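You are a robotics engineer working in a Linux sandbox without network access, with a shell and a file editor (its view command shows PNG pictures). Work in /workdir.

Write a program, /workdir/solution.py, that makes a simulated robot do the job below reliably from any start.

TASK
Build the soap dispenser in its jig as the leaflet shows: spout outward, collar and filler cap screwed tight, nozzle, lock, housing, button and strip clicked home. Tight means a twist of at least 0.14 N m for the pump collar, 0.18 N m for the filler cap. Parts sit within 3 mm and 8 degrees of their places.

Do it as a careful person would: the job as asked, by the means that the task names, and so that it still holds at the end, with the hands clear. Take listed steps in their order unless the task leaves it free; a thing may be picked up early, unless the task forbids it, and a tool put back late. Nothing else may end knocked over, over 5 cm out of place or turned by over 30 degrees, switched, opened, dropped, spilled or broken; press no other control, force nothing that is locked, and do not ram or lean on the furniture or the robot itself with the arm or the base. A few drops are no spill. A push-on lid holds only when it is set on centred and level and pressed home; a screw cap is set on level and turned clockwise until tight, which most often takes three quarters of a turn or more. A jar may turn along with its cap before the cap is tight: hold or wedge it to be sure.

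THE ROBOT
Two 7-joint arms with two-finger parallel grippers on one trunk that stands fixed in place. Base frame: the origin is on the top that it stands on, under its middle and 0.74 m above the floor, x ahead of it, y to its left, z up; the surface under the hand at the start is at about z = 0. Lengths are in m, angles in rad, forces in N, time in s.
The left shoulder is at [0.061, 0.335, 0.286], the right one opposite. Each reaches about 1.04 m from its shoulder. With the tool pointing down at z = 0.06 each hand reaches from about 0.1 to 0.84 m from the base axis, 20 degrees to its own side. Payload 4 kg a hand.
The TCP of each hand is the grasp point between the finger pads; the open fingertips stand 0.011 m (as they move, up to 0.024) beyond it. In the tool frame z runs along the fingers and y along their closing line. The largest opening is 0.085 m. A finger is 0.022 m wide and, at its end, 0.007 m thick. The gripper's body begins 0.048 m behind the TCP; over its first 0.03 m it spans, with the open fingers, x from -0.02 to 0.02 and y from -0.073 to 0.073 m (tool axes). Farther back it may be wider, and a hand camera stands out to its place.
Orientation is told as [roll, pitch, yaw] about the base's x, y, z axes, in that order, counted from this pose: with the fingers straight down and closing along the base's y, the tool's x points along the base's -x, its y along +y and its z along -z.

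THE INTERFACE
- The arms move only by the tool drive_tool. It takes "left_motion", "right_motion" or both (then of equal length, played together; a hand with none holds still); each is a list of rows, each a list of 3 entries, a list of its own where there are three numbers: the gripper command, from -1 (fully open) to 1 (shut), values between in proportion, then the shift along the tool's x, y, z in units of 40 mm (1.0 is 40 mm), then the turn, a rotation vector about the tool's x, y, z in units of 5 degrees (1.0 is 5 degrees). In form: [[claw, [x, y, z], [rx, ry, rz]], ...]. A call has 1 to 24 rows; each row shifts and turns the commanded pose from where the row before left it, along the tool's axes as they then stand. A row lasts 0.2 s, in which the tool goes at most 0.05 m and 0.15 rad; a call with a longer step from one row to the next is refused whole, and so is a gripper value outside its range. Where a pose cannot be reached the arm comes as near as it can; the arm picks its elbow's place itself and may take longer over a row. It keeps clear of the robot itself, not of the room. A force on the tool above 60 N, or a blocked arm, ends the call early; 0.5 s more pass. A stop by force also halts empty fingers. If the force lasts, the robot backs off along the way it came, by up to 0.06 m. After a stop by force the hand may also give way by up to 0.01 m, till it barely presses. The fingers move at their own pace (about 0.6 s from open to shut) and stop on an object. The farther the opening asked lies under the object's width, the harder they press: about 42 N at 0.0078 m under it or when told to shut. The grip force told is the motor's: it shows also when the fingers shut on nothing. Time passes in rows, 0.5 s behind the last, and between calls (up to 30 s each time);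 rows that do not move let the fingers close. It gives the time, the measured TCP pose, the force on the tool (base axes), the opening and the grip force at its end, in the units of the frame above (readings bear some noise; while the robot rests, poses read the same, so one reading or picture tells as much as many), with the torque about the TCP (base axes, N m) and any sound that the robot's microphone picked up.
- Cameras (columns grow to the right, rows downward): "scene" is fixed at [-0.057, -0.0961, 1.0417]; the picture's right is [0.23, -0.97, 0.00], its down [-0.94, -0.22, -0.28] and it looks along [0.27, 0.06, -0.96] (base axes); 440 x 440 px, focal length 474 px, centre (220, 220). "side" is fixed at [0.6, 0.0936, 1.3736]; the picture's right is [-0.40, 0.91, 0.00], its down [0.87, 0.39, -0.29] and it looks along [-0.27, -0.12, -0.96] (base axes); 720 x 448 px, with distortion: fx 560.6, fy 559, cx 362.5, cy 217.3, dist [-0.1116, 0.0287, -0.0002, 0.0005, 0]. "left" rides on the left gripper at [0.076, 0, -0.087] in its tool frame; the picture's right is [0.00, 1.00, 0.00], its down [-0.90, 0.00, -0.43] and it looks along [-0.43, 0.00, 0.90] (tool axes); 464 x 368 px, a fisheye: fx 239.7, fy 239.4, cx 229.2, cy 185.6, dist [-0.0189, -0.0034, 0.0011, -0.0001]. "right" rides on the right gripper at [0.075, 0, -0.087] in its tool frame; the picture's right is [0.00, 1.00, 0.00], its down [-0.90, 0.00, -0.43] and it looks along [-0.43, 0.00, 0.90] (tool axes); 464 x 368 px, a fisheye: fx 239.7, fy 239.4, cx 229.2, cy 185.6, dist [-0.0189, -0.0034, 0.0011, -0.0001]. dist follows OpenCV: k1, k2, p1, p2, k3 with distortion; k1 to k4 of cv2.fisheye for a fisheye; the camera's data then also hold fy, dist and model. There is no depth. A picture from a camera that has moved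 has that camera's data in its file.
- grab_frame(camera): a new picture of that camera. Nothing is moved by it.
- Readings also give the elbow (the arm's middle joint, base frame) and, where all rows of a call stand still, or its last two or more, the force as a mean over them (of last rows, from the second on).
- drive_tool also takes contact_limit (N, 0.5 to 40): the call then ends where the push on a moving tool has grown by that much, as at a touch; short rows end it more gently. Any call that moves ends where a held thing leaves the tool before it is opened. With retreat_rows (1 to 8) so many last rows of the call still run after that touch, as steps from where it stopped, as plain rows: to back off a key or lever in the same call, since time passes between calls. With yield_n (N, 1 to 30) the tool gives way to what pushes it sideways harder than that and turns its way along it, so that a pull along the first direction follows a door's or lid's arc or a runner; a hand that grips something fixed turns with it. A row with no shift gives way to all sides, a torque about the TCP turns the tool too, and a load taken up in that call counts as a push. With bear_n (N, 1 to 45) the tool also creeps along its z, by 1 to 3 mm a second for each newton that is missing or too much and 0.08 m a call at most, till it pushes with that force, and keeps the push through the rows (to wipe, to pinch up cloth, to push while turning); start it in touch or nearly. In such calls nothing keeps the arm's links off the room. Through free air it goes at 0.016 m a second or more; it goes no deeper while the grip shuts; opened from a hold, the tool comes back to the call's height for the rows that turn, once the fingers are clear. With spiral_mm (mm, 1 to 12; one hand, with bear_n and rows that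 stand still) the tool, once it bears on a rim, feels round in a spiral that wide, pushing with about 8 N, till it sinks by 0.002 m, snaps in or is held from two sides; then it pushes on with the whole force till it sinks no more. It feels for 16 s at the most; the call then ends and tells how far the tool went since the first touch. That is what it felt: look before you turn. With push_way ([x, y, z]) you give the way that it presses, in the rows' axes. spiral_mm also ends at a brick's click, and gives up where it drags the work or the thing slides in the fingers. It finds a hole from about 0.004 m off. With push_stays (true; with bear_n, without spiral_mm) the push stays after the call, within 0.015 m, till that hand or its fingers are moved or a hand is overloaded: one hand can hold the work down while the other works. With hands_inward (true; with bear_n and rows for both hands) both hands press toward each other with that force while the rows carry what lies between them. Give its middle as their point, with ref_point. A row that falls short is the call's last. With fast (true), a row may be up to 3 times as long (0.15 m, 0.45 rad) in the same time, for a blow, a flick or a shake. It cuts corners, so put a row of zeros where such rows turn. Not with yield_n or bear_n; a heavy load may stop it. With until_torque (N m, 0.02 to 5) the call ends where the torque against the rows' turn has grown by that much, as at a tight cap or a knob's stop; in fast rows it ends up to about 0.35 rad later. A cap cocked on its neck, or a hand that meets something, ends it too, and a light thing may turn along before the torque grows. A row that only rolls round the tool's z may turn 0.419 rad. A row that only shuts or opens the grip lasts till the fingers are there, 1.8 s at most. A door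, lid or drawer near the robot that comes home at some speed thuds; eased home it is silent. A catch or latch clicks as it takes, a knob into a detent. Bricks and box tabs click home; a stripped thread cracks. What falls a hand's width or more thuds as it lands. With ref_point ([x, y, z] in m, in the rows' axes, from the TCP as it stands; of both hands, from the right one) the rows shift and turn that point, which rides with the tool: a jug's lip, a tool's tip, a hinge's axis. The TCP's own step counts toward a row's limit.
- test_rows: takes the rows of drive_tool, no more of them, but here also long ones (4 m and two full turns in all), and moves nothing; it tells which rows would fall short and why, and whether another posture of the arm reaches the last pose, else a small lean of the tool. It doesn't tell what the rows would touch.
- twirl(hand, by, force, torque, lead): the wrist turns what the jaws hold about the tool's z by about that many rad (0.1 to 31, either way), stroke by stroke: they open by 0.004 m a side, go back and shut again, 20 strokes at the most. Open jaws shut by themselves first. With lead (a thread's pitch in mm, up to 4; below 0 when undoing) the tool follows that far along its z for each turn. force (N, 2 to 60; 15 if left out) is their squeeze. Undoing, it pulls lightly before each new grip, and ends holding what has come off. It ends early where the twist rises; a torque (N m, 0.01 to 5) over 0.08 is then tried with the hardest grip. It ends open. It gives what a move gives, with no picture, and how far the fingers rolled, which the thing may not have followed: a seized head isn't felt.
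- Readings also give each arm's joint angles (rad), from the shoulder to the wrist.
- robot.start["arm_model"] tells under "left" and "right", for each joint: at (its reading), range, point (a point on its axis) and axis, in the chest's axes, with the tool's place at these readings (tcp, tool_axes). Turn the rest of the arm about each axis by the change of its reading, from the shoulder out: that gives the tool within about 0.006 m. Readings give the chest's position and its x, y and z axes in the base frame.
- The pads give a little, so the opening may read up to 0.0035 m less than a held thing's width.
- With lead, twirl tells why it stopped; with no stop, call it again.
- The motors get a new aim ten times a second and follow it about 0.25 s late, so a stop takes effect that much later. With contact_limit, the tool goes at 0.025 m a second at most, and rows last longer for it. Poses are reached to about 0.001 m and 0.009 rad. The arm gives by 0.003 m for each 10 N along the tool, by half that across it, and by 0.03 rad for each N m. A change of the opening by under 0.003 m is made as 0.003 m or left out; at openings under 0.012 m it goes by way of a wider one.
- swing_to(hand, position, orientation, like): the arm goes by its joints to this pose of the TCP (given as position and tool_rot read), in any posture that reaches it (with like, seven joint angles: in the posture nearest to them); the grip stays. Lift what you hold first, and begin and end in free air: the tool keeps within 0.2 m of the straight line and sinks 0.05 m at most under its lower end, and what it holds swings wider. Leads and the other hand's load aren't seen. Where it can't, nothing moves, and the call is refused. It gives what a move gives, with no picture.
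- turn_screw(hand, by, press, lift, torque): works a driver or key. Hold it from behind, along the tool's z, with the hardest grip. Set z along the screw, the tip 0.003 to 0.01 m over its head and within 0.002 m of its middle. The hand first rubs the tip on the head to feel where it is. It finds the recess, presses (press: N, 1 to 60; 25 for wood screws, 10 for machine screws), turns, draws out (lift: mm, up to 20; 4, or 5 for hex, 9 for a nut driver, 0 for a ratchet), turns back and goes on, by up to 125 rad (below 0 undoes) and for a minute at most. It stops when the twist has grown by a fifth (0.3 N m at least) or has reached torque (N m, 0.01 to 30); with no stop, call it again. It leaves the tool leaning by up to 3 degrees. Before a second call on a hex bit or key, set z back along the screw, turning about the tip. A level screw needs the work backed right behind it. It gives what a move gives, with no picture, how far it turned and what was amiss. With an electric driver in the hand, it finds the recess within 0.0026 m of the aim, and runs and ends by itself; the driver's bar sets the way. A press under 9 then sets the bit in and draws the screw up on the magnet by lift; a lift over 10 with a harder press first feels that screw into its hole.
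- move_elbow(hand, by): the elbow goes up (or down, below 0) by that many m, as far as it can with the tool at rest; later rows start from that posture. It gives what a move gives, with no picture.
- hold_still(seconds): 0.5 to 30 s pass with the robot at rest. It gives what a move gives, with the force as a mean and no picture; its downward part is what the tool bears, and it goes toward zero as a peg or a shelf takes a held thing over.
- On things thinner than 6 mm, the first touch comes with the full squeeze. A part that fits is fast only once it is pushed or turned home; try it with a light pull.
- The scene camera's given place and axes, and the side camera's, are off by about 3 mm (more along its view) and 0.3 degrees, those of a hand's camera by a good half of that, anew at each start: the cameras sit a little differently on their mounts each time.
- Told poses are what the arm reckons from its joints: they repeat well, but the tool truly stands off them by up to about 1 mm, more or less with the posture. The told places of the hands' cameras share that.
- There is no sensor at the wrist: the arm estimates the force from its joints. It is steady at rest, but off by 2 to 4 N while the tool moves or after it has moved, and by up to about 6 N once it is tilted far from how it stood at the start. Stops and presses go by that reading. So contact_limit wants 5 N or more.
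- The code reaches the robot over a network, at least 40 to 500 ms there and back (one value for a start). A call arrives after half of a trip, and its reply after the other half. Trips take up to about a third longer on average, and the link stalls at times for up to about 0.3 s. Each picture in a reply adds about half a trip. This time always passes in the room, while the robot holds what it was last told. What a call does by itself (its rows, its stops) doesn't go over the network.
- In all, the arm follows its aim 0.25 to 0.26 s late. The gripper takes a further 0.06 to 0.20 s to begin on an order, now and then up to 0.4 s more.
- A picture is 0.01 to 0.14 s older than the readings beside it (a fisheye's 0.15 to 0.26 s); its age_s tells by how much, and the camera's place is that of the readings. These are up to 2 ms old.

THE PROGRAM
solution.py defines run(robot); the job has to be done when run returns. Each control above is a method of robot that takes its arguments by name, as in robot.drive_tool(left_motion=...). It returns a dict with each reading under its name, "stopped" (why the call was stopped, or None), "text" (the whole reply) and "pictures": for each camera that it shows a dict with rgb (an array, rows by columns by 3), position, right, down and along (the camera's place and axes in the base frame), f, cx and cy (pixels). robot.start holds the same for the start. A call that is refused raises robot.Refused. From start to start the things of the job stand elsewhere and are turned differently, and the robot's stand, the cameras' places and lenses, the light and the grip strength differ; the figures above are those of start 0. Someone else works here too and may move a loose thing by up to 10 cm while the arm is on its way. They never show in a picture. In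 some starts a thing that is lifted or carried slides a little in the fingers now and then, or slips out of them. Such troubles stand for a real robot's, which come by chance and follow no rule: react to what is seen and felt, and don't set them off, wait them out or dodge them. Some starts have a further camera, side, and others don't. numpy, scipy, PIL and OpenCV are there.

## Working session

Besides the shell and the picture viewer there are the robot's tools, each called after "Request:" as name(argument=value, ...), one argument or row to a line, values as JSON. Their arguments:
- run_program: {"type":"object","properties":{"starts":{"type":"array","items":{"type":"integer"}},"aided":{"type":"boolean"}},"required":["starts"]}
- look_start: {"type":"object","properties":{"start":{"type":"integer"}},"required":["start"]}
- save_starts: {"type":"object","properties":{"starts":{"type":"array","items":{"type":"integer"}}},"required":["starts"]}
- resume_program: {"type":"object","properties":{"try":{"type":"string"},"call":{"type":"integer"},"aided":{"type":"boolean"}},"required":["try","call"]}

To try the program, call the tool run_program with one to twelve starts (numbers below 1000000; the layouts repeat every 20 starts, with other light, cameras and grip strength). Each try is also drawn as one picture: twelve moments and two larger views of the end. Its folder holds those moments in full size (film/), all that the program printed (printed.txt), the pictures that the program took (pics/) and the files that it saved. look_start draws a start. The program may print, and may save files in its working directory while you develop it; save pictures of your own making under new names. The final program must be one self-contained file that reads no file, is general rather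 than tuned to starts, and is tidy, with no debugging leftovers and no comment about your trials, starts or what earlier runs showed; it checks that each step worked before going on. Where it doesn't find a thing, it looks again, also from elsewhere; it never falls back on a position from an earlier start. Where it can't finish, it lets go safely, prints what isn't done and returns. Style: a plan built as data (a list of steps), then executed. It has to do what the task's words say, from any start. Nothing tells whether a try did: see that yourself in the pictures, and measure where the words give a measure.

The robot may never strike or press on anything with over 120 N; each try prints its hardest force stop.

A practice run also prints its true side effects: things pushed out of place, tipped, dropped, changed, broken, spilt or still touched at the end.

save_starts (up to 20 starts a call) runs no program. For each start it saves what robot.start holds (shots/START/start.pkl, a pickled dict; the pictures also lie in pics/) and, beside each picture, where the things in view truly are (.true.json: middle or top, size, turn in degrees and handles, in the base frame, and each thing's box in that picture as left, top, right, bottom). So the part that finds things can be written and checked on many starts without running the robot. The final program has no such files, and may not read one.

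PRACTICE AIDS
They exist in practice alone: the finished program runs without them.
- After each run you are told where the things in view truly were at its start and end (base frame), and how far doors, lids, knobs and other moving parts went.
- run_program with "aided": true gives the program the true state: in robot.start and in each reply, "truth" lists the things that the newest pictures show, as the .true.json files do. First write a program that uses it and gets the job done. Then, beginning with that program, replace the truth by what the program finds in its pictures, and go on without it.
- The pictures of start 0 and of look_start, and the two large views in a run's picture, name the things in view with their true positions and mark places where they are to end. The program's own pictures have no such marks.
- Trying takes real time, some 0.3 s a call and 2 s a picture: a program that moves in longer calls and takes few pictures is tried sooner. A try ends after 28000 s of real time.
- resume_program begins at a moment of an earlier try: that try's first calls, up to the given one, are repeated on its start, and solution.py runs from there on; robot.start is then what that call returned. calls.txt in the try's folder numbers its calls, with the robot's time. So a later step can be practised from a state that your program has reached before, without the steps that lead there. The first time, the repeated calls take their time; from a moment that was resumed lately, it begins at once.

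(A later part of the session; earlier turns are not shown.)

```bash
cd /workdir && cat src/l_work.py src/m_plan.py dev/hooks.py; cat dev/lg.sh
```

```text
# ---------------------------------------------------------------- fitting the parts

FEEL_FORCE, CLICK_FORCE = 12.0, 30.0
TWIST = 0.33
NUDGES = np.array([(0, 0, 0), (0, 1, 0), (0, -1, 0), (1, 0, 0), (-1, 0, 0),
                   (1, 1.5, 0), (-1, -1.5, 0), (1, -1.5, 0), (-1, 1.5, 0)]) * MM
ATTEMPTS = 8


class Step:
    """One part and how it is fastened; lengths in mm.

    at: its underside's place on the plate; meets: the height above that at which it can first touch;
    free: the height down to which it goes without force; host: the part that takes it;
    spread: how far the jaws open to let it go; lead: its thread's pitch.
    """

    def __init__(self, part, how, at, meets, free, host=None, spread=12, lead=0.0):
        self.part, self.how, self.host, self.lead = part, how, host, lead
        self.seat = Pose(np.array(at) * MM)
        self.meets, self.free, self.spread = meets * MM, free * MM, spread * MM


class Worker:
    """Carries out the steps."""

    def __init__(self, robot):
        self.rig, self.bench = Rig(robot), Bench()
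        self.mover = Mover(self.rig, self.bench)
        self.scout, self.planner = Scout(self.mover), Planner(self.mover)

    def persist(self, what, action, *arguments):
        """Tries an action till it works; each new attempt begins with free hands."""
        for attempt in range(ATTEMPTS):
            try:
                if attempt:
                    self.free_hands()
                action(*arguments)
                return True
            except Trouble as trouble:
                print(f"{what}: {trouble}")
                log('TROUBLE', what, trouble)
        return False

    def free_hands(self):
        """Lifts the hands clear, and sets down what they hold."""
        for arm in self.rig.arms.values():
            arm.rest()
            arm.aim = arm.pose
            if arm.load and not arm.holds:
                self.bench.drop(arm.load.part, (arm.pose @ arm.load.pose)(arm.load.part.shape.middle))
                self.let_go(arm, arm.load.width + 0.012, 0.0)
            self.mover.rise(arm, 0.13 - arm.aim.p[2])
            if arm.load:
                self.set_aside(arm)

    def set_aside(self, arm):
        self.bench.upset.add(arm.load.part)
        for lean in (righting(arm.load, 0.0) or 0.0, *LEANS):
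            hold = setting_down(arm.load, lean)
            goal = hold and self.planner.landing(Traveller.of(arm), hold)[1]
            if goal:
                return self.put(arm, goal)
        raise Trouble("there is no room to set the part down")

    def withdraw(self):
        self.free_hands()
        for hand in SIDES:
            self.mover.park(hand)

    def fit(self, step):
        """Brings a part into its seat and fastens it, and then looks whether it is there."""
        if step.part not in self.bench.seated:
            arm = self.fetch(step)
            if arm:
                home = self.insert(arm, step, self.line_up(arm, step))
                getattr(self, step.how)(arm, step, home)
            self.bench.seated[step.part] = step.seat
        self.scout.confirm(step)
        self.planner.tried.clear()

    def fetch(self, step):
        """The arm that holds a part ready for its seat, after standing it up or freeing it if need be.

        None if the part has fallen into its seat and needs no fastening.
        """
        bench, scout, planner = self.bench, self.scout, self.planner
        for _ in range(8):
            scout.find(step.part)
            if step.how == "leave" and bench.lies_in(step):
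                del bench.loose[step.part]
                return None
            seat = bench.plate @ step.seat
            rough = planner.choose(step.part, seat, SIDES)
            if rough is None:
                bench.lose(step.part)
                raise Trouble("the fingers cannot get at it")
            arm = self.mover.take(rough.hand)
            if not scout.inspect(arm, rough.load.part, rough.tool.yaw) or step.part not in bench.loose:
                continue
            grip = planner.choose(step.part, seat, [arm.hand])
            if grip is None or grip.load.part is not rough.load.part or bench.lies_in(step) and step.how == "leave":
                planner.tried.append((arm.hand, rough.tool))
                continue
            self.pick(self.mover.take(arm.hand), grip)
            if grip.landing is None:
                return arm
            self.put(arm, grip.landing)
        raise Trouble("it could not be made ready")

    def pick(self, arm, grip):
        bench, part, width = self.bench, grip.load.part, grip.load.width
        log('pick', part.name, arm.hand, 'moving' if grip.landing else '', grip.tool.p, grip.tool.yaw / DEG, 180 - grip.tool.tilt / DEG, grip.opening, width)
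        self.planner.tried.append((arm.hand, grip.tool))
        arm.jaws(grip.opening)
        clear = max(0.04, HEADROOM + 0.004 - lowest(grip.tool, width)[0])
        self.mover.travel(arm, self.mover.over(arm, grip.tool, clear))
        arm.go(grip.tool, step=0.005, contact_limit=10)
        arm.jaws(max(0.0, width - (min(part.squeeze, 0.0034) if grip.landing else part.squeeze)))
        log('   width', arm.width, width, arm.reading('gripper_force'), (arm.pose.p - grip.tool.p) / MM)
        load, support = Load(part, grip.load.pose.moved(arm.pose.inv()(grip.tool.p) * [1, 0, 1]), width), 1.0
        if arm.grips(width) and grip.landing is None:
            view = arm.look()
            load, support = in_hand(view, spun(view, bench, load), play(y=1.5), play(0.3, 0.5, 0.7))
            log('   held', (load.pose.p - grip.load.pose.p) / MM, 'sup', support, error(part, arm.pose @ load.pose))
        if not arm.grips(width) or support < 0.2:
            if arm.holds and not arm.grips(width) and part.mirrors:
                self.scout.refuted[part] = bench.loose[part].R[:, 2]
            self.let_go(arm, grip.opening, clear)
            raise Trouble("the fingers did not close on it as expected")
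        del bench.loose[part]
        self.scout.refuted.pop(part, None)
        arm.load, arm.clicked = load, False
        self.mover.rise(arm, 0.02)

    def put(self, arm, goal):
        """Lowers a load till the mat bears it, and lets go."""
        part, pose = arm.load.part, goal @ arm.load.pose
        self.planner.tried.append((arm.hand, goal))
        self.mover.travel(arm, goal.raised(LANDING_HEIGHT))
        self.lower(arm, goal, -0.008, 3.5)
        self.ease(arm)
        self.bench.loose[part] = standing(pose) if pose.tilt < WILL_STAND else pose
        self.let_go(arm, arm.width + 0.014, goal.p[2] + APPROACH - arm.aim.p[2])

    @staticmethod
    def ease(arm):
        """Takes the push off."""
        arm.go(Pose(arm.pose.p - UP * MM, arm.pose.R).at_least(arm.aim.p[2]), step=0.004)

    def let_go(self, arm, opening, rise):
        arm.load = None
        arm.jaws(opening)
        self.mover.rise(arm, rise)

    def line_up(self, arm, step):
        """Brings the part just over its seat, and gives the tool's pose at which it is home."""
        def seat_in(view):
            return self.scout.seat(view, step, [(step.part.shape, view.tool @ arm.load.pose)])

        view = self.scout.beside_jig(arm, self.bench.plate @ step.seat @ arm.load.pose.inv())
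        support = in_hand(view, spun(view, self.bench, arm.load), play(), play(0.4, 0.6, 0.7, roll=1.5))[1]
        log('   beside', support, error(step.part, arm.pose @ arm.load.pose))
        if support < 0.27:
            raise Trouble("it has shifted in the fingers")
        seat = seat_in(view)
        self.mover.travel(arm, (seat @ arm.load.pose.inv()).raised(step.meets + 0.006))
        view = arm.look()
        arm.load = spun(view, self.bench, arm.load)
        again = seat_in(view)
        log('   again', (again.p - seat.p) / MM, 'pose', (arm.pose.p - arm.aim.p) / MM, error(step.part, arm.pose @ arm.load.pose))
        return seat.towards(again, 0.6) @ arm.load.pose.inv()

    @staticmethod
    def lower(arm, home, depth, most, stride=0.002, steady=False):
        """Lowers the aim step by step to a depth, till the push grows too much or a catch clicks; gives the height.

        A push bends the arm aside; if steady, the aim makes up for that.
        """
        idle, height = arm.force[2], arm.aim.p[2] - home.p[2]
        trace = []
        while height > depth + 1e-4 and arm.force[2] - idle < most and not arm.clicked:
            height = max(depth, height - stride)
            shift = np.clip((arm.aim.p - arm.pose.p) * [1, 1, 0], -0.004, 0.004)
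            tilt = np.clip(turn_vector(arm.aim.R @ arm.pose.R.T) * [1, 1, 0], -0.04, 0.04)
            arm.go(Pose(home.p + steady * shift + UP * height, rot_about(steady * tilt) @ home.R), step=0.001)
            trace.append('%.0f:%.1f[%.1f,%.1f](%.0f,%.0f,%.0f)' % (height / MM, *((arm.pose.p - home.p)[[2, 0, 1]] / MM), *arm.force))
            if steady and arm.pose.p[2] < home.p[2] - 0.002:
                break
        log('     ', ' '.join(trace), 'CLICK' * arm.clicked)
        return arm.pose.p[2] - home.p[2]

    def insert(self, arm, step, home):
        """Lowers the part into its seat; where it stands on a rim, it is tried a little to the side."""
        for nudge in NUDGES:
            aim = home.moved(nudge)
            arm.go(aim.raised(arm.aim.p[2] - aim.p[2]), step=0.001)
            height = self.lower(arm, aim, step.free - 0.003, FEEL_FORCE, 0.003)
            if arm.clicked or height < step.free + 0.0025:
                return aim
            arm.go(aim.raised(height + 0.003), step=0.004)
        raise Trouble("it does not go into its seat")

    def leave(self, arm, step, home):
        self.ease(arm)
        self.let_go(arm, step.part.width + step.spread, 0.04)

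    def press(self, arm, home):
        """Pushes straight down from where the hand is till a catch clicks."""
        self.lower(arm, Pose([*arm.pose.p[:2], home.p[2]], home.R), -0.022, CLICK_FORCE, steady=True)

    def click(self, arm, step, home):
        """Pushes the part home in the grip or, if it slides in the grip, with the fingertips."""
        self.press(arm, home)
        self.bench.drop(step.part, home.p)
        self.leave(arm, step, home)
        if not arm.clicked:
            opening = max(0.0, step.part.width - 0.028)
            top = Pose([*home.p[:2], step.seat.p[2] + step.part.shape.high[2] + tip_depth(opening)], home.R)
            arm.go(top.raised(step.meets + 0.01), step=0.01)
            arm.jaws(opening)
            self.press(arm, top)
            arm.go(top.raised(0.03), step=0.005)
        if not arm.clicked:
            raise Trouble("it does not click home")

    def twirl(self, arm, **how):
        reply = self.rig.call("twirl", hand=arm.hand, force=20, **how)
        arm.aim = arm.pose
        log('   twirl', reply.get('fingers rolled'), reply['stopped'], arm.pose.p, arm.width, arm.joints)
        return abs(reply["fingers rolled"]), "twist" in (reply["stopped"] or "")

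    def screw(self, arm, step, home):
        """Turns the part till it is tight; one that jams early is cocked, and is undone again."""
        load, arm.load, thread = arm.load, None, 2 * np.pi * step.free / MM / step.lead
        self.bench.drop(step.part, home.p)
        turned, tight = 0.0, False
        while not tight and turned < 2.5 * thread:
            more, tight = self.twirl(arm, by=24, torque=TWIST, lead=step.lead)
            turned += max(more, 1.0)
        if tight and turned < 0.6 * thread:
            self.twirl(arm, by=-turned - np.pi, lead=-step.lead)
            tight = False
        self.let_go(arm, load.width + step.spread, 0.04)
        if not tight:
            raise Trouble("it does not screw down tight")


# ---------------------------------------------------------------- the job

PLAN = [
    Step(SEAL, "leave", (0, 9.6, 14), meets=8, free=7, spread=2.6),
    Step(LOCK, "click", (0, -113.4, 14), meets=12.6, free=7),
    Step(NOZZLE, "click", (0, 112.8, 14), meets=9, free=5),
    Step(BODY, "leave", (0, 70.3, 14), meets=12.2, free=0),
    Step(VALVE, "leave", (0, 70.3, 19), meets=35, free=25, host=BODY),
    Step(SPRING, "leave", (0, 70.3, 22), meets=32, free=22, host=BODY),
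    Step(PISTON, "leave", (0, 70.3, 43), meets=11, free=0, host=BODY),
    Step(COLLAR, "screw", (0, 70.3, 43), meets=28, free=6, host=PISTON, lead=2.0),
    Step(HOUSING, "click", (0, 70.3, 14), meets=25, free=2),
    Step(BUTTON, "click", (0, 70.3, 72.5), meets=11, free=1, host=PISTON),
    Step(TANK, "leave", (0, -32.4, 24), meets=13.4, free=0),
    Step(STRIP, "click", (0, -9.8, 64), meets=4.3, free=1, host=TANK),
    Step(SIEVE, "leave", (0, -73.9, 66.3), meets=13, free=0, host=TANK),
    Step(CAP, "screw", (0, -73.9, 72.5), meets=15, free=5.5, host=TANK, lead=2.5),
]


def run(robot):
    worker = Worker(robot)
    todo = list(PLAN)
    if worker.persist("arms", worker.mover.draw_in) and worker.persist("jig", worker.scout.get_bearings):
        while todo and worker.persist(todo[0].part.name, worker.fit, todo[0]):
            todo.pop(0)
    worker.persist("hands", worker.withdraw)
    print("Not done: " + ", ".join(step.part.name for step in todo) if todo else "The dispenser is built.")


import pickle, time
np.set_printoptions(suppress=True,linewidth=220)
LOG=open('log.txt','a'); TRUTH={}; NOW={'t':0,'n':0,'pics':0}; SHOTS=[]; HELD=[]
def log(*a):
    print('%d/%d/%.0f'%(NOW['n'],NOW['pics'],NOW['t']),*[np.round(x,3 if abs(x).max()<1 else 2) if isinstance(x,np.ndarray) else (round(float(x),4) if isinstance(x,float) else x) for x in a],file=LOG,flush=True)
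def error(part,pose):
    t=TRUTH.get(part.name)
    if t is None: return ''
    return 'ERR %s tilt %s/%.0f yaw %.0f'%(np.round((pose(part.shape.middle)-t['centre'])/MM,1),t['tilt'],np.arccos(np.clip(pose.R[2,2],-1,1))/DEG,wrap(pose.yaw-(t['yaw']+90)*DEG,2*np.pi/(part.ways or 360))/DEG)
_call=Rig.call
def call(self,control,**k):
    r=_call(self,control,**k); NOW['n']+=1; NOW['t']=r.get('t',NOW['t'])
    if control=='grab_frame':
        NOW['pics']+=1; TRUTH.clear()
        for t in r.get('truth',[]): TRUTH[t['name']]=t
        a=self.arms[k['camera']]; SHOTS.append((NOW['n'],k['camera'],a.pose.p,a.pose.R,a.width,a.mount.p,a.mount.R,a.load and (a.load.part.name,a.load.pose.p,a.load.pose.R),r.get('truth')))
        pickle.dump(SHOTS,open('shots.pkl','wb'))
    elif control!='test_rows':
        for a in self.arms.values():
            if a.load: HELD.append((NOW['n'],NOW['t'],control,a.hand,a.load.part.name,a.pose.p,a.pose.R,a.width,a.force,a.load.pose.p,a.load.pose.R,a.joints,a.reading('gripper_force'),next((t for t in r.get('truth',[]) if t['name']==a.load.part.name),None)))
        if 'left the tool' in r['text'] or NOW['n']%20==0: pickle.dump(HELD,open('held.pkl','wb'))
        e=' | '.join(l for l in r['text'].split('\n') if l and not l.startswith(('t:','left_','right_','chest','left joints','right joints','hardest press','stops so far')))
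        if e: log('   >',control,e[:200])
    return r
Rig.call=call
#!/bin/bash
# lg.sh run from to : log lines between call numbers, travel lines shortened
awk -F/ -v a=$2 -v b=$3 '$1>=a && $1<=b' /workdir/runs/$1/log.txt | sed -E 's/( \| )?hardest press of base.*stops so far: [0-9]+//' | grep -vE '> [a-z_]+ *$' | sed -E 's/  +/ /g; s/\[ /[/g' | { if [ -z "$4" ]; then sed -E 's/(travel .*\] -?[0-9.]+) \[.*/\1/'; else cat; fi; } | cut -c1-${W:-230}
```

```bash
cd /workdir && grep -n -E "TROUBLE|in place|search|examine|inspect|beside" runs/024_start0/log.txt | cut -c1-200; echo; grep -n -E "TROUBLE|in place|search|examine" runs/024_start9/log.txt | cut -c1-200
```

```text
20:79/19/185 inspect tank seal [1.42] ERR [0.2 0.2 0. ] tilt 0/0 yaw 0
26:93/21/201    beside 0.6224 ERR [0.1 0.2 0.1] tilt 0/0 yaw -0
34:117/24/238    in place tank seal 0.952 229 ERR [-0.5 -1.5  0. ] tilt 0/0 yaw -0
36:121/25/254 inspect lock barrel [1.18 1.07 0.79] ERR [-0.7  2.7  0.1] tilt 86/86 yaw -0
42:130/25/286 TROUBLE lock barrel it slipped in the fingers
45:137/26/302 search lock barrel 1 missing []
49:151/29/334 examine lock barrel 3 [0.456 0.032 0.009] [1.2  1.17 1.17 1.14] ERR [-0.7  0.3  0.5] tilt 86/84 yaw -0
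58:188/32/408 examine lock barrel 3 [ 0.47 -0.01  0.01] [1.27 1.26 1.26 1.26] ERR [0.  0.7 0.8] tilt 86/83 yaw 0
67:223/35/479 examine lock barrel 3 [0.47  0.229 0.016] [1.06 1.05 1.05 1.04] ERR [ 0.  -0.5  0. ] tilt 0/0 yaw -0
73:238/37/507    beside 0.6519 ERR [ 0.1  0.9 -0.5] tilt 0/0 yaw -0
83:268/40/552    in place lock barrel 0.8171 175 ERR [-1.2  1.  -0. ] tilt 1/0 yaw -0
86:273/41/577 inspect soap nozzle [1.37 1.   0.95 0.66 0.57 0.53] ERR [0.4 0.2 0.2] tilt 90/90 yaw 1
93:300/42/633 inspect soap nozzle [1.3  0.83 0.68 0.57 0.11 0.08] ERR [-0.9  0.5 -0.5] tilt 0/0 yaw 9
99:313/44/651    beside 0.5628 ERR [-0.3 -0.3  2.6] tilt 1/0 yaw 2
109:340/47/691    in place soap nozzle 0.6632 193 ERR [ 0.1 -0.4  0.5] tilt 1/0 yaw -1
111:344/48/700 inspect pump body [1.5] ERR [-0.1  2.4 -0.2] tilt 0/0 yaw -0
117:357/50/713    beside 0.6443 ERR [-0.9  2.5 -0.2] tilt 0/0 yaw -0
124:384/53/749    in place pump body 0.9896 483 ERR [-1.1  1.6 -0.2] tilt 0/0 yaw 0
126:388/54/760 inspect check valve [1.32] ERR [-0.3  2.3 -1.2] tilt 0/0 yaw -0
132:401/56/773    beside 0.6008 ERR [-0.   0.7 -1.4] tilt 1/0 yaw 0
141:427/59/807    in place check valve nan 0 ERR [-0.7  0.5 -0.2] tilt 0/0 yaw 0
144:431/60/830 search check valve 1 missing ['check valve']
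147:440/62/856 search check valve 2 missing ['check valve']
154:464/67/923 examine check valve 5 [0.367 0.    0.015] [0.878 0.869 0.864 0.862] ERR [-0.3 -1.  15.5] tilt 0/178 yaw 0
165:493/74/989 search check valve 7 missing ['check valve']
167:497/75/999 inspect pump spring [1.29] ERR [-0.1 -0.9 -0.5] tilt 0/0 yaw 0
173:510/77/1011    beside 0.6995 ERR [ 0.3  0.7 -0.9] tilt 0/0 yaw 0
183:537/80/1051    in place pump spring 0.7667 90 ERR [ 0.5 -0.1 -0.5] tilt 0/0 yaw -0
186:542/81/1070 inspect blue piston [1.5] ERR [-0.1 -0.  -1. ] tilt 0/0 yaw 0
192:556/83/1083    beside 0.6738 ERR [-0.1  0.5 -0.8] tilt 0/0 yaw -0
202:583/86/1124    in place blue piston 1.0 232 ERR [-0.5  1.  -1. ] tilt 0/0 yaw -0
204:587/87/1136 inspect pump collar [1.48] ERR [-0.5  2.9  0. ] tilt 0/0 yaw 0
210:600/89/1149    beside 0.8065 ERR [-0.6  2.3  0.1] tilt 0/0 yaw -0
223:631/92/1286    in place pump collar 0.7869 244 ERR [ 0.3  2.2 -0. ] tilt 0/0 yaw 0
225:635/93/1299 inspect pump housing [1.3] ERR [-1.1  2.9  0.1] tilt 0/0 yaw 0
231:648/95/1314    beside 0.7243 ERR [0.5 1.6 0.8] tilt 0/0 yaw 0
240:681/98/1358    in place pump housing 0.8699 415 ERR [-0.7  1.1  0. ] tilt 0/0 yaw 0
243:686/99/1377 inspect push button [1.3] ERR [-0.5 -1.  -0.5] tilt 0/0 yaw -0
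249:699/101/1390    beside 0.5995 ERR [-0.1 -0.  -0.7] tilt 0/0 yaw 0
261:727/104/1432    in place push button 0.9443 521 ERR [-0.2  0.6  0. ] tilt 0/0 yaw 0
263:731/105/1447 inspect soap tank [1.27 1.05] ERR [ 0.6  1.5 -0.3] tilt 0/0 yaw 0
269:745/107/1479    beside 0.5987 ERR [-0.2 -1.6 -0.6] tilt 0/0 yaw -0
283:794/108/1539 TROUBLE soap tank it does not go into its seat
290:821/111/1585 examine soap tank 3 [ 0.21  -0.01   0.028] [1.53 1.53 1.47 1.28] ERR [ 0.2 -0.1 -0. ] tilt 0/180 yaw -0
293:823/111/1602 TROUBLE soap tank there is no clear way for the left hand
297:835/114/1631 examine soap tank 3 [ 0.209 -0.011  0.028] [1.53 1.53 1.46 1.28] ERR [ 0.2 -0.1 -0.4] tilt 0/180 yaw 180
306:867/117/1708 examine soap tank 3 [0.35  0.15  0.063] [1.2  1.05 0.89 0.89] ERR [1.9 5.7 1.2] tilt 90/89 yaw -151
315:896/120/1783 examine soap tank 3 [0.47  0.17  0.028] [1.54 1.54 1.49 1.32] ERR [ 0.3 -0.6 -0.2] tilt 0/180 yaw -0
321:903/120/1805 TROUBLE soap tank it slipped in the fingers
323:910/121/1817 search soap tank 1 missing []
327:919/124/1842 examine soap tank 3 [0.471 0.175 0.028] [1.51 1.51 1.45 1.26] ERR [-0.  -0.4  0.3] tilt 0/179 yaw -0
333:941/124/1898 TROUBLE soap tank there is no clear way for the left hand
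334:943/124/1906 TROUBLE soap tank there is no clear way for the left hand
335:945/124/1910 TROUBLE soap tank there is no clear way for the left hand
336:947/124/1912 TROUBLE soap tank there is no clear way for the left hand
337:949/124/1914 TROUBLE soap tank there is no clear way for the left hand
338:951/124/1917 TROUBLE hands there is no clear way for the left hand
339:955/124/1921 TROUBLE hands there is no clear way for the left hand
340:959/124/1926 TROUBLE hands there is no clear way for the left hand
341:963/124/1930 TROUBLE hands there is no clear way for the left hand
342:967/124/1935 TROUBLE hands there is no clear way for the left hand
343:971/124/1939 TROUBLE hands there is no clear way for the left hand
344:975/124/1944 TROUBLE hands there is no clear way for the left hand
345:979/124/1948 TROUBLE hands there is no clear way for the left hand

31:114/24/222    in place tank seal 1.0 223 ERR [-0.4 -0.3  0. ] tilt 0/0 yaw -0
55:187/31/343    in place lock barrel 0.6193 176 ERR [-0.2  1.5 -0. ] tilt 2/0 yaw -0
63:211/32/393 TROUBLE soap nozzle there is no clear way for the left hand
84:263/38/480    in place soap nozzle 0.6845 187 ERR [-0.3 -0.1 -0.5] tilt 0/0 yaw 3
110:338/45/594    in place pump body 0.9808 469 ERR [-0.5  0.8 -0.2] tilt 0/0 yaw 1
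127:380/51/655    in place check valve nan 0 ERR [-0.  -0.3 -0.2] tilt 0/0 yaw -0
129:383/52/662 search check valve 1 missing ['check valve']
131:391/54/682 search check valve 2 missing ['check valve']
136:413/59/742 examine check valve 5 [0.318 0.095 0.015] [0.408 0.403 0.358 0.357] ERR [ -0.3  -1.  -18.5] tilt 0/162 yaw -0
147:446/67/812 search check valve 8 missing ['check valve']
171:516/74/913    in place pump spring 0.7241 87 ERR [-1.1 -0.3 -0.5] tilt 0/0 yaw -0
188:559/80/974    in place blue piston 1.0 224 ERR [-0.8  1.  -1. ] tilt 0/0 yaw -0
216:637/87/1194    in place pump collar 0.6417 240 ERR [-0.9  1.   0. ] tilt 0/0 yaw -0
233:686/93/1268    in place pump housing 0.8467 411 ERR [ 0.1 -0.   0.1] tilt 0/0 yaw -1
259:757/100/1375    in place push button 1.0 508 ERR [-0.6  0.   0. ] tilt 0/0 yaw 0
274:802/106/1439    in place soap tank 0.8979 979 ERR [-0.4  0.5 -0.3] tilt 0/0 yaw -1
294:852/112/1519    in place front strip 0.4355 705 ERR [-0.7  0.9 -0.5] tilt 0/0 yaw -0
313:899/118/1599    in place filler sieve 1.0 281 ERR [ 1.2 -0.4 -0.2] tilt 0/0 yaw -0
334:944/124/1753    in place filler cap 1.0 253 ERR [-0.9  0.1  0.5] tilt 0/0 yaw -0
```

View /workdir/runs/024_start0/film.png

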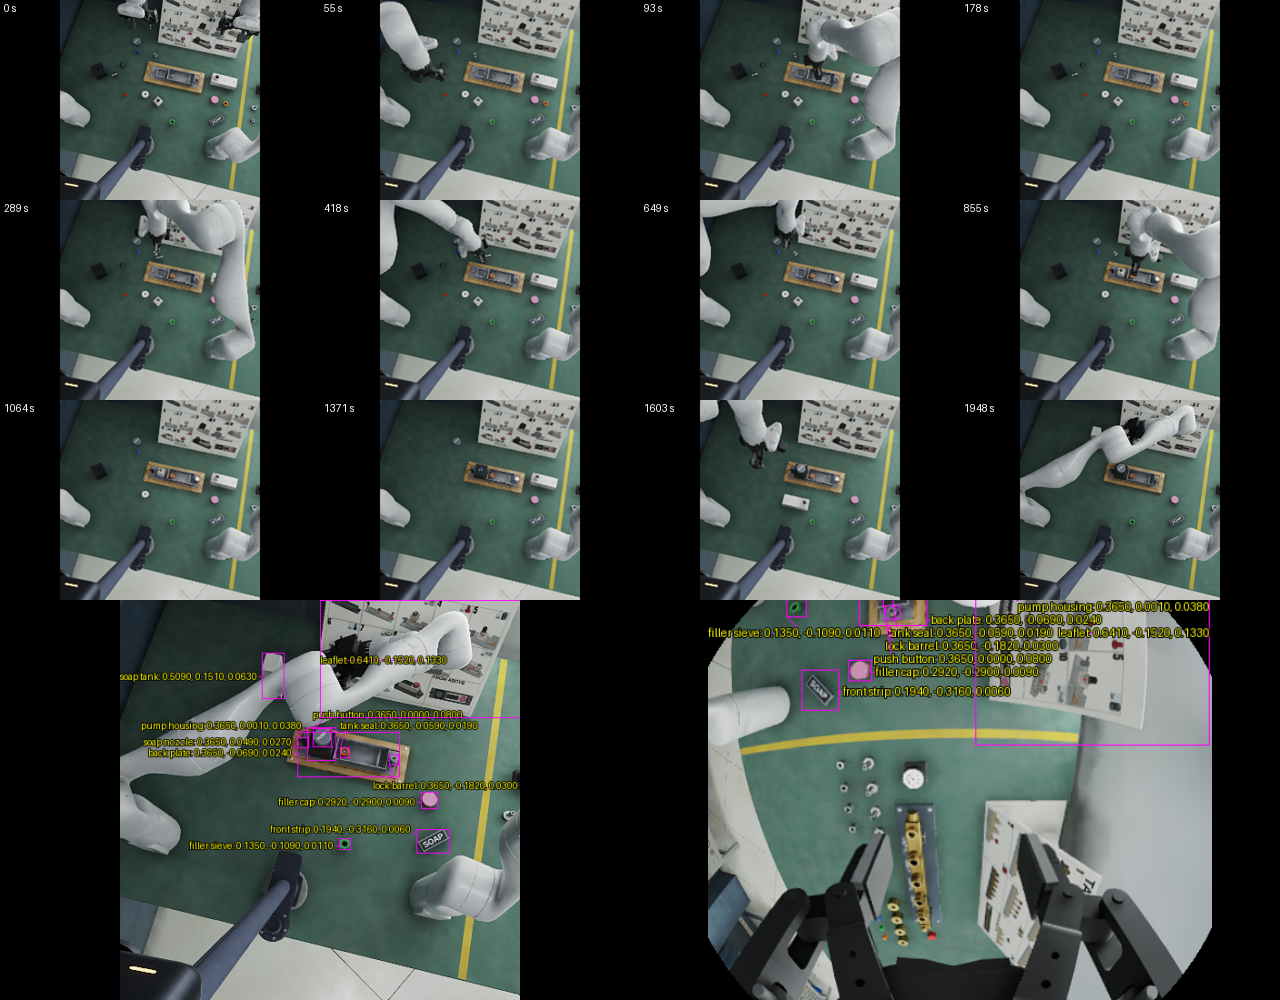

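```bash
cd /workdir && W=330 bash dev/lg.sh 024_start0 117 240; echo ......; W=330 bash dev/lg.sh 024_start0 727 945
```

```text
117/24/238 in place tank seal 0.952 229 ERR [-0.5 -1.5 0. ] tilt 0/0 yaw -0
117/24/238 travel right swing 1 10 1 z 0.16 0.115 [0.27 0.291 0.11 ] 125.0 0.0 [0.73 0.4 0.03 1.88 -0.02 0.87 -2.26] [1.24 1. 0. 0.86 0. 1.28 -2.2 ]
121/25/254 inspect lock barrel [1.18 1.07 0.79] ERR [-0.7 2.7 0.1] tilt 86/86 yaw -0
121/25/254 pick lock barrel right moving [0.321 0.218 0.03 ] -56.4828 35.0 0.0357 0.0197
122/25/262 travel right swing 1 24 5 z 0.13 0.13 [0.321 0.218 0.09 ] -56.4828 35.0 [1.24 1. -0.01 0.87 0.01 1.27 -2.21] [1.13 0.85 0. 1.12 -0. 1.17 1.03]
127/25/280 width 0.0196 0.0197 20.1 [0.247 -0.523 -0.228]
128/25/281 travel right swing 5 11 5 z 0.13 0.13 [0.47 -0.03 0.052] -90.0 50.6 [0.58 0.98 -0.46 1.51 -0.39 0.59 1.65] [0.63 0.64 0. 1.55 0. 0.95 0.94]
130/25/286 > swing_to stopped (right hand): the held thing left the tool; the commanded pose is now the measured one
130/25/286 TROUBLE lock barrel it slipped in the fingers
133/25/290 travel right swing 1 14 1 z 0.131 0.43 [0.48 -0.41 0.43] -90.0 0.0 [0.74 0.7 -0.02 1.44 0.01 1. 0.96] [-0.19 0.28 0. 1.13 0. 1.73 1.76]
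134/25/293 travel left swing 1 12 1 z 0.43 0.16 [0.379 0.042 0.16 ] 180.0 0.0 [-0.19 0.28 -0. 1.13 0. 1.73 1.76] [0.73 0.45 0. 1.79 0. 0.9 -0.73]
137/26/302 search lock barrel 1 missing []
137/26/302 travel left swing 1 16 1 z 0.16 0.13 [0.456 0.032 0.096] 60.0 0.0 [0.75 0.45 0.02 1.79 -0.01 0.91 -0.72] [0.65 0.62 0. 1.6 0. 0.93 1.45]
141/27/313 travel left swing 1 16 1 z 0.13 0.13 [0.456 0.032 0.096] 180.0 0.0 [0.62 0.67 -0.04 1.63 0.04 0.84 1.42] [0.65 0.62 0. 1.6 0. 0.93 -0.65]
146/28/324 travel left swing 1 16 1 z 0.13 0.13 [0.456 0.032 0.096] -60.0 0.0 [0.65 0.67 0.02 1.63 -0.01 0.84 -0.63] [0.65 0.62 0. 1.6 0. 0.93 -2.74]
151/29/334 examine lock barrel 3 [0.456 0.032 0.009] [1.2 1.17 1.17 1.14] ERR [-0.7 0.3 0.5] tilt 86/84 yaw -0
151/29/334 pick lock barrel left moving [0.456 0.031 0.028] 28.8832 0.0001 0.048 0.032
152/29/337 travel left swing 1 36 1 z 0.13 0.13 [0.456 0.031 0.087] 28.8832 0.0001 [0.67 0.67 0.04 1.63 -0.03 0.84 -2.71] [0.65 0.62 0. 1.59 0. 0.93 1.99]
157/29/358 width 0.0324 0.032 20.0 [-0.309 -0.25 -0.436]
159/29/359 travel left rows 1 2 1 z 0.06 0.06 [0.47 -0.01 0.044] 30.0 0.0 [0.63 0.75 -0.02 1.67 0.02 0.72 1.98] [0.69 0.79 0. 1.52 0. 0.83 1.93]
171/29/372 14:13.1[-0.5,0.2](0,-0,-0) 12:12.0[-0.5,0.2](0,-1,0) 10:9.0[-0.3,-0.3](0,-0,0) 8:7.7[0.0,-0.3](-0,-0,0) 6:4.7[-0.2,-0.1](0,-0,-0) 4:3.7[-0.4,0.0](0,-0,-0) 2:0.6[-0.4,0.2](0,-0,0) 0:-0.8[0.2,-0.1](1,-0,1) -2:-0.9[0.3,-0.2](-0,0,5) 
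175/29/376 travel left rows 1 4 1 z 0.0979 0.096 [0.47 -0.01 0.096] 60.0 0.0 [0.68 0.74 -0.01 1.49 0.01 0.92 1.92] [0.69 0.74 0. 1.49 0. 0.92 1.4 ]
178/30/387 travel left swing 1 16 1 z 0.13 0.13 [0.47 -0.01 0.096] 180.0 0.0 [0.77 0.74 0.14 1.49 -0.12 0.92 1.5 ] [0.69 0.69 0. 1.45 0. 1. -0.69]
183/31/398 travel left swing 1 16 1 z 0.13 0.13 [0.47 -0.01 0.096] -60.0 0.0 [0.7 0.74 0.02 1.48 -0.02 0.92 -0.67] [0.69 0.69 0. 1.45 0. 1. -2.79]
188/32/408 examine lock barrel 3 [0.47 -0.01 0.01] [1.27 1.26 1.26 1.26] ERR [0. 0.7 0.8] tilt 86/83 yaw 0
188/32/408 pick lock barrel left moving [0.464 0.009 0.03 ] -60.9312 20.0 0.0357 0.0197
190/32/413 travel left rows 1 4 1 z 0.096 0.0905 [0.464 0.009 0.09 ] -60.9312 20.0 [0.72 0.74 0.04 1.49 -0.03 0.91 -2.76] [0.58 0.59 0. 1.92 -0.48 0.36 -2.23]
193/32/419 width 0.0196 0.0197 19.9 [-0.252 0.142 0.398]
194/32/420 travel left swing 5 8 5 z 0.15 0.15 [0.47 0.215 0.056] -90.0 58.4417 [0.45 0.69 -0.18 1.94 -0.23 0.22 -2.43] [0.27 0.46 0. 1.82 0. 0.87 -1.84]
205/32/438 14:13.5[0.4,0.4](1,-2,1) 12:12.1[0.5,0.4](1,-1,1) 10:9.2[0.5,-0.6](1,-1,1) 8:8.5[0.4,-0.6](2,-1,1) 6:5.8[-0.2,-0.9](2,-1,1) 4:3.6[-0.4,-0.7](1,-1,2) 2:2.1[0.0,-0.8](1,-1,2) 0:0.0[0.0,-1.0](1,-1,4) 
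208/32/442 travel left swing 5 28 1 z 0.13 0.13 [0.47 0.229 0.096] 60.0 0.0 [0.92 1.02 0.31 1.44 0.49 1.44 -2.48] [0.24 0.48 0. 1.85 0. 0.8 1.85]
213/33/459 travel left swing 1 16 1 z 0.13 0.13 [0.47 0.229 0.096] 180.0 0.0 [0.22 0.55 -0.04 1.89 0.03 0.7 1.83] [0.24 0.48 0. 1.85 0. 0.8 -0.24]
218/34/469 travel left swing 1 16 1 z 0.13 0.13 [0.47 0.229 0.096] -60.0 0.0 [0.24 0.55 0.01 1.89 -0.01 0.71 -0.23] [0.24 0.48 0. 1.85 0. 0.8 -2.34]
223/35/479 examine lock barrel 3 [0.47 0.229 0.016] [1.06 1.05 1.05 1.04] ERR [0. -0.5 0. ] tilt 0/0 yaw -0
223/35/479 pick lock barrel left [0.47 0.228 0.047] 93.6933 0.0 0.0357 0.0197
224/35/482 travel left swing 1 28 1 z 0.13 0.13 [0.47 0.228 0.088] 93.6933 0.0 [0.26 0.55 0.03 1.9 -0.02 0.7 -2.31] [0.24 0.49 0. 1.85 0. 0.8 1.26]
229/35/498 width 0.0192 0.0197 37.8 [0.252 -0.339 -0.378]
231/36/500 held [-0.675 0.094 -0.045] sup 0.3415 ERR [0.3 -0.1 -0.3] tilt 0/0 yaw -0
233/36/501 travel left rows 1 15 1 z 0.085 0.085 [0.455 -0.144 0.08 ] 89.8585 0.0 [0.22 0.6 -0.03 1.92 0.03 0.62 1.23] [0.88 0.93 0. 1.11 0. 1.1 0.7 ]
238/37/507 beside 0.6519 ERR [0.1 0.9 -0.5] tilt 0/0 yaw -0
238/37/507 plate [-0.132 0.566 0.014] 0.035 sup 0.7229 533
239/37/507 travel left rows 1 4 1 z 0.1 0.1 [0.366 -0.184 0.08 ] 90.035 0.0 [0.87 0.93 -0. 1.13 0. 1.08 0.7 ] [1.03 0.87 0. 1.2 0. 1.08 0.54]
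......
727/104/1432 in place push button 0.9443 521 ERR [-0.2 0.6 0. ] tilt 0/0 yaw 0
727/104/1432 travel right swing 1 24 1 z 0.16 0.115 [0.396 -0.382 0.11 ] -90.0 0.0 [0.74 0.39 0.04 1.89 -0.02 0.86 -2.25] [-0.15 0.37 0. 2.13 0. 0.64 1.73]
731/105/1447 inspect soap tank [1.27 1.05] ERR [0.6 1.5 -0.3] tilt 0/0 yaw 0
731/105/1447 pick soap tank right [0.395 -0.315 0.045] 88.1193 0.0 0.0659 0.0499
732/105/1448 travel right swing 1 24 1 z 0.13 0.13 [0.395 -0.315 0.085] 88.1193 0.0 [-0.18 0.39 -0.02 2.14 0.01 0.62 1.72] [0.05 0.33 0. 2.13 0. 0.68 -1.65]
737/105/1464 width 0.05 0.0499 37.5 [-0.422 0.436 0.757]
739/106/1465 held [-0.71 0.01 1.39] sup 0.5824 ERR [0.3 2.6 -0.9] tilt 0/0 yaw -0
740/106/1467 travel right swing 1 24 1 z 0.13 0.13 [0.509 -0.141 0.08 ] -89.9512 0.0 [0.06 0.48 0.03 2.2 -0.04 0.45 -1.61] [0.4 0.6 0. 1.63 0. 0.91 1.17]
745/107/1479 beside 0.5987 ERR [-0.2 -1.6 -0.6] tilt 0/0 yaw -0
745/107/1479 plate [-0.15 2.16 -0.32] 0.1592 sup 0.6956 785
746/107/1479 travel right rows 1 6 1 z 0.13 0.13 [0.366 -0.099 0.09 ] -89.8408 0.0 [0.38 0.68 -0.02 1.68 0.02 0.78 1.15] [0.65 0.42 0. 1.98 0. 0.74 0.93]
751/108/1485 plate [-0.314 0.053 0.273] -0.1698 sup 0.5387 434
751/108/1485 again [-0.5 0.053 0. ] pose [0.059 -0.068 -0.33 ] ERR [-0.2 -1.1 -1.2] tilt 0/0 yaw -0
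759/108/1495 16:16.2[0.1,-0.4](-1,-0,0) 13:13.5[0.5,-0.0](-1,-0,1) 10:12.0[0.5,0.3](-1,-0,4) 7:10.2[0.3,0.3](-1,-2,8) 4:6.9[0.4,0.5](-1,-2,8) 1:4.5[0.6,0.2](-2,-2,11) -2:4.4[0.7,0.4](-2,-3,18) 
764/108/1501 4:4.8[0.3,0.2](-1,-1,4) 1:4.7[0.5,0.5](-1,-2,9) -2:4.6[0.6,0.6](-2,-1,16) 
769/108/1508 5:4.4[0.5,0.4](0,0,3) 2:4.3[0.6,0.5](-0,-2,9) -1:4.2[0.7,0.5](-2,-1,16) 
773/108/1512 4:4.4[-0.0,-0.5](-2,-3,4) 1:4.3[0.1,-0.3](-4,-4,12) 
777/108/1518 4:4.6[0.4,-0.0](1,-1,6) 1:4.5[0.5,0.2](0,-2,13) 
781/108/1522 4:4.6[-0.1,0.2](-2,-2,5) 1:4.5[0.1,0.3](-4,-2,14) 
785/108/1528 4:4.2[0.7,-0.2](-1,-1,5) 1:4.2[0.6,-0.1](-1,-2,14) 
789/108/1533 4:4.3[0.4,-0.7](-2,-2,8) 1:4.2[0.5,-0.5](-4,-3,15) 
793/108/1538 4:4.4[0.9,-0.6](-1,-1,8) 1:4.4[1.0,-0.5](-2,-2,15) 
794/108/1539 TROUBLE soap tank it does not go into its seat
798/108/1543 travel right rows 1 7 1 z 0.15 0.15 [0.21 -0.009 0.062] -90.0 0.0 [0.61 0.42 -0.05 1.98 0.03 0.74 0.89] [1.13 0.33 0. 2.04 -0. 0.77 0.44]
807/108/1555 14:13.2[-0.7,0.1](0,1,0) 12:11.4[-0.7,0.2](-0,-0,0) 10:8.6[-0.6,0.3](-1,1,-0) 8:7.4[-0.5,0.4](0,0,-1) 6:4.9[-0.7,0.0](0,1,0) 4:4.4[-0.6,0.4](-1,1,5) 
810/108/1559 travel right swing 1 16 1 z 0.13 0.43 [0.48 -0.41 0.43] -90.0 0.0 [1.06 0.41 -0.1 2.07 0.07 0.68 0.36] [-0.19 0.28 0. 1.13 0. 1.73 1.76]
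812/108/1565 travel left swing 1 16 1 z 0.4296 0.1427 [0.21 -0.01 0.143] 60.0 0.0 [-0.19 0.28 0. 1.13 -0. 1.73 1.77] [1.16 0.37 0. 2. 0. 0.77 0.94]
815/109/1570 travel left swing 1 16 1 z 0.1427 0.1427 [0.21 -0.01 0.143] 180.0 0.0 [1.13 0.37 -0.03 2. 0.01 0.77 0.93] [1.16 0.37 0. 2. 0. 0.77 -1.16]
818/110/1578 travel left swing 1 12 1 z 0.1427 0.1427 [0.21 -0.01 0.143] -90.0 0.0 [1.16 0.37 0.02 2. -0.01 0.77 -1.13] [1.16 0.37 0. 2. 0. 0.77 -2.73]
821/111/1585 examine soap tank 3 [0.21 -0.01 0.028] [1.53 1.53 1.47 1.28] ERR [0.2 -0.1 -0. ] tilt 0/180 yaw -0
821/111/1585 pick soap tank left moving [0.209 -0.024 0.041] 89.622 55.0 0.0659 0.0499
822/111/1592 travel left swing 1 24 1 z 0.1427 0.33 [0.27 0.12 0.33] 90.0 0.0 [1.18 0.37 0.03 2. -0.02 0.77 -2.7 ] [0.79 -0.02 0. 1.81 0. 1.36 0.79]
823/111/1602 TROUBLE soap tank there is no clear way for the left hand
826/111/1605 travel left rows 1 6 1 z 0.3301 0.1427 [0.209 -0.011 0.143] 60.0 0.0 [0.72 -0.02 -0.06 1.81 -0. 1.35 0.79] [1.16 0.37 0. 2. 0. 0.77 0.94]
829/112/1617 travel left swing 1 16 1 z 0.1427 0.1427 [0.209 -0.011 0.143] 180.0 0.0 [1. 0.38 -0.2 2. 0.1 0.77 0.84] [1.16 0.37 0. 2. 0. 0.77 -1.16]
832/113/1625 travel left swing 1 12 1 z 0.1427 0.1427 [0.209 -0.011 0.143] -90.0 0.0 [1.15 0.37 -0. 2. -0. 0.77 -1.15] [1.16 0.37 0. 2. 0. 0.77 -2.73]
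835/114/1631 examine soap tank 3 [0.209 -0.011 0.028] [1.53 1.53 1.46 1.28] ERR [0.2 -0.1 -0.4] tilt 0/180 yaw 180
835/114/1631 pick soap tank left moving [0.209 -0.02 0.044] 89.6158 35.0 0.0659 0.0499
836/114/1636 travel left swing 1 24 5 z 0.1427 0.13 [0.209 -0.02 0.088] 89.6158 35.0 [1.17 0.37 0.02 2. -0.01 0.77 -2.71] [1.17 0.41 0. 1.99 0. 0.74 0.41]
840/114/1652 width 0.05 0.0499 20.4 [-0.107 0.237 0.4 ]
841/114/1654 travel left swing 5 9 5 z 0.15 0.15 [0.365 0.159 0.088] 30.0 55.3449 [1.33 0.9 0.07 1.48 0.12 1.35 0.24] [0.51 0.32 0. 2.06 0. 0.77 2.11]
854/114/1677 14:14.7[-0.3,0.2](2,2,-0) 12:12.0[-0.6,-0.0](2,3,-0) 10:10.1[-0.8,-0.2](3,3,-0) 8:7.9[-0.5,-0.0](2,3,0) 6:6.6[-0.6,-0.0](2,3,-1) 4:4.9[-1.0,-0.2](2,3,-1) 2:2.6[-1.1,-0.0](2,2,-0) 0:0.1[-1.0,0.2](2,3,-1) -2:-0.1[-0.8,0.1](3,3,2) -4:-0.2[-0.9,0.1](3,4,8) 
857/114/1681 travel left swing 5 4 1 z 0.1418 0.1427 [0.35 0.15 0.143] 60.0 0.0 [-0.02 0.88 -0.17 1.57 -0.41 1.53 2.67] [0.56 0.32 0. 2.09 0. 0.73 1.54]
861/115/1691 travel left swing 1 16 1 z 0.1427 0.1427 [0.35 0.15 0.143] 180.0 0.0 [0.57 0.32 0.02 2.09 -0.01 0.73 1.56] [0.56 0.32 0. 2.09 0. 0.73 -0.56]
864/116/1700 travel left swing 1 16 1 z 0.1427 0.1427 [0.35 0.15 0.143] -60.0 0.0 [0.55 0.32 0. 2.09 0. 0.74 -0.55] [0.56 0.32 0. 2.09 0. 0.73 -2.65]
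867/117/1708 examine soap tank 3 [0.35 0.15 0.063] [1.2 1.05 0.89 0.89] ERR [1.9 5.7 1.2] tilt 90/89 yaw -151
867/117/1708 pick soap tank left moving [0.351 0.151 0.076] 36.2539 35.0 0.0659 0.0499
868/117/1716 travel left swing 1 35 5 z 0.2 0.2 [0.374 0.168 0.116] 36.2539 35.0 [0.58 0.31 0.03 2.09 -0.01 0.73 -2.63] [0.48 0.24 0. 1.96 -0. 0.94 2.03]
873/117/1739 width 0.0524 0.0499 24.6 [0.36 0.345 -0.061]
874/117/1740 travel left swing 5 8 5 z 0.17 0.17 [0.47 0.157 0.049] 90.0 54.438 [0.1 0.69 -0.1 1.87 -0.42 1.07 2.62] [0.4 0.47 0. 1.72 0. 0.95 1.17]
883/117/1756 14:14.7[-0.2,0.2](0,-2,-0) 12:12.0[0.0,0.2](0,-2,0) 10:10.8[-0.1,0.2](-0,-2,1) 8:8.2[0.2,0.1](0,-2,2) 6:6.8[0.3,0.2](-0,-2,2) 4:5.4[0.6,0.1](0,-2,4) 
886/117/1760 travel left swing 5 4 1 z 0.13 0.1427 [0.47 0.17 0.143] 60.0 0.0 [0.9 1.04 0.21 1.29 0.47 1.54 0.64] [0.37 0.5 0. 1.78 0. 0.87 1.72]
890/118/1766 travel left swing 1 16 1 z 0.1427 0.1427 [0.47 0.17 0.143] 180.0 0.0 [0.33 0.5 -0.05 1.78 0.03 0.86 1.7 ] [0.37 0.5 0. 1.78 0. 0.87 -0.37]
893/119/1775 travel left swing 1 16 1 z 0.1427 0.1427 [0.47 0.17 0.143] -60.0 0.0 [0.38 0.5 0.02 1.78 -0.01 0.87 -0.35] [0.37 0.5 0. 1.78 0. 0.87 -2.47]
896/120/1783 examine soap tank 3 [0.47 0.17 0.028] [1.54 1.54 1.49 1.32] ERR [0.3 -0.6 -0.2] tilt 0/180 yaw -0
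896/120/1783 pick soap tank left moving [0.47 0.18 0.045] -90.4611 35.0 0.0659 0.0499
897/120/1794 travel left swing 1 4 5 z 0.1427 0.13 [0.47 0.18 0.088] -90.4611 35.0 [0.39 0.5 0.03 1.78 -0.02 0.87 -2.44] [0.35 0.51 0. 1.8 -0. 0.83 -1.91]
901/120/1803 width 0.05 0.0499 16.1 [-0.068 -0.336 0.034]
902/120/1804 travel left swing 5 1 5 z 0.15 0.15 [0.47 0.153 0.088] -90.0 55.0036 [-0.35 0.77 -0.42 1.96 -0.61 0.57 -0.98] [0.41 0.5 0. 1.75 -0. 0.9 -1.98]
903/120/1805 > drive_tool stopped in row 4 (left hand): the held thing left the tool; the commanded pose is now the measured one
903/120/1805 TROUBLE soap tank it slipped in the fingers
906/120/1809 travel left swing 5 12 1 z 0.1339 0.16 [0.4 0.171 0.16 ] 180.0 0.0 [-0.34 0.61 -0.39 1.93 -0.59 0.74 -1.09] [0.44 0.35 0. 1.96 0. 0.83 -0.44]
910/121/1817 search soap tank 1 missing []
910/121/1817 travel left swing 1 16 1 z 0.16 0.1427 [0.471 0.175 0.143] 60.0 0.0 [0.42 0.35 -0.02 1.96 0.01 0.83 -0.44] [0.36 0.5 0. 1.78 0. 0.87 1.73]
913/122/1826 travel left swing 1 16 1 z 0.1427 0.1427 [0.471 0.175 0.143] 180.0 0.0 [0.33 0.5 -0.04 1.78 0.03 0.87 1.7 ] [0.36 0.5 0. 1.78 0. 0.87 -0.36]
916/123/1834 travel left swing 1 16 1 z 0.1427 0.1427 [0.471 0.175 0.143] -60.0 0.0 [0.37 0.5 0.02 1.78 -0.01 0.87 -0.34] [0.36 0.5 0. 1.78 0. 0.87 -2.45]
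919/124/1842 examine soap tank 3 [0.471 0.175 0.028] [1.51 1.51 1.45 1.26] ERR [-0. -0.4 0.3] tilt 0/179 yaw -0
919/124/1842 pick soap tank left moving [0.471 0.184 0.045] 72.6436 35.0 0.0659 0.0499
920/124/1852 travel left swing 1 30 5 z 0.1427 0.13 [0.471 0.184 0.088] 72.6436 35.0 [0.38 0.49 0.03 1.78 -0.02 0.86 -2.44] [0.34 0.51 0. 1.81 -0. 0.82 1.53]
924/124/1872 width 0.05 0.0499 20.5 [-0.325 -0.139 -0.388]
925/124/1873 travel left swing 5 3 5 z 0.15 0.15 [0.51 0.133 0.088] 90.0 54.4285 [-0.26 0.81 -0.31 1.79 -0.48 0.83 2.26] [0.41 0.58 0. 1.59 0. 0.97 1.16]
938/124/1893 14:14.2[-0.1,0.1](-1,-2,2) 12:12.3[-0.1,-0.1](-1,-2,1) 10:10.6[-0.2,0.0](-1,-2,2) 8:8.5[-0.1,0.2](-1,-2,2) 6:6.8[-0.3,0.1](-1,-2,2) 4:4.1[-0.3,0.1](0,-1,2) 2:2.7[-0.3,0.0](0,-2,1) 0:0.4[-0.3,0.3](-0,-0,1) -2:-0.3[-0.2,0.1](0,-1,4) -4:-0.5[-0.3,0.3](-0,-1,9) 
941/124/1898 TROUBLE soap tank there is no clear way for the left hand
943/124/1906 TROUBLE soap tank there is no clear way for the left hand
945/124/1910 TROUBLE soap tank there is no clear way for the left hand
```

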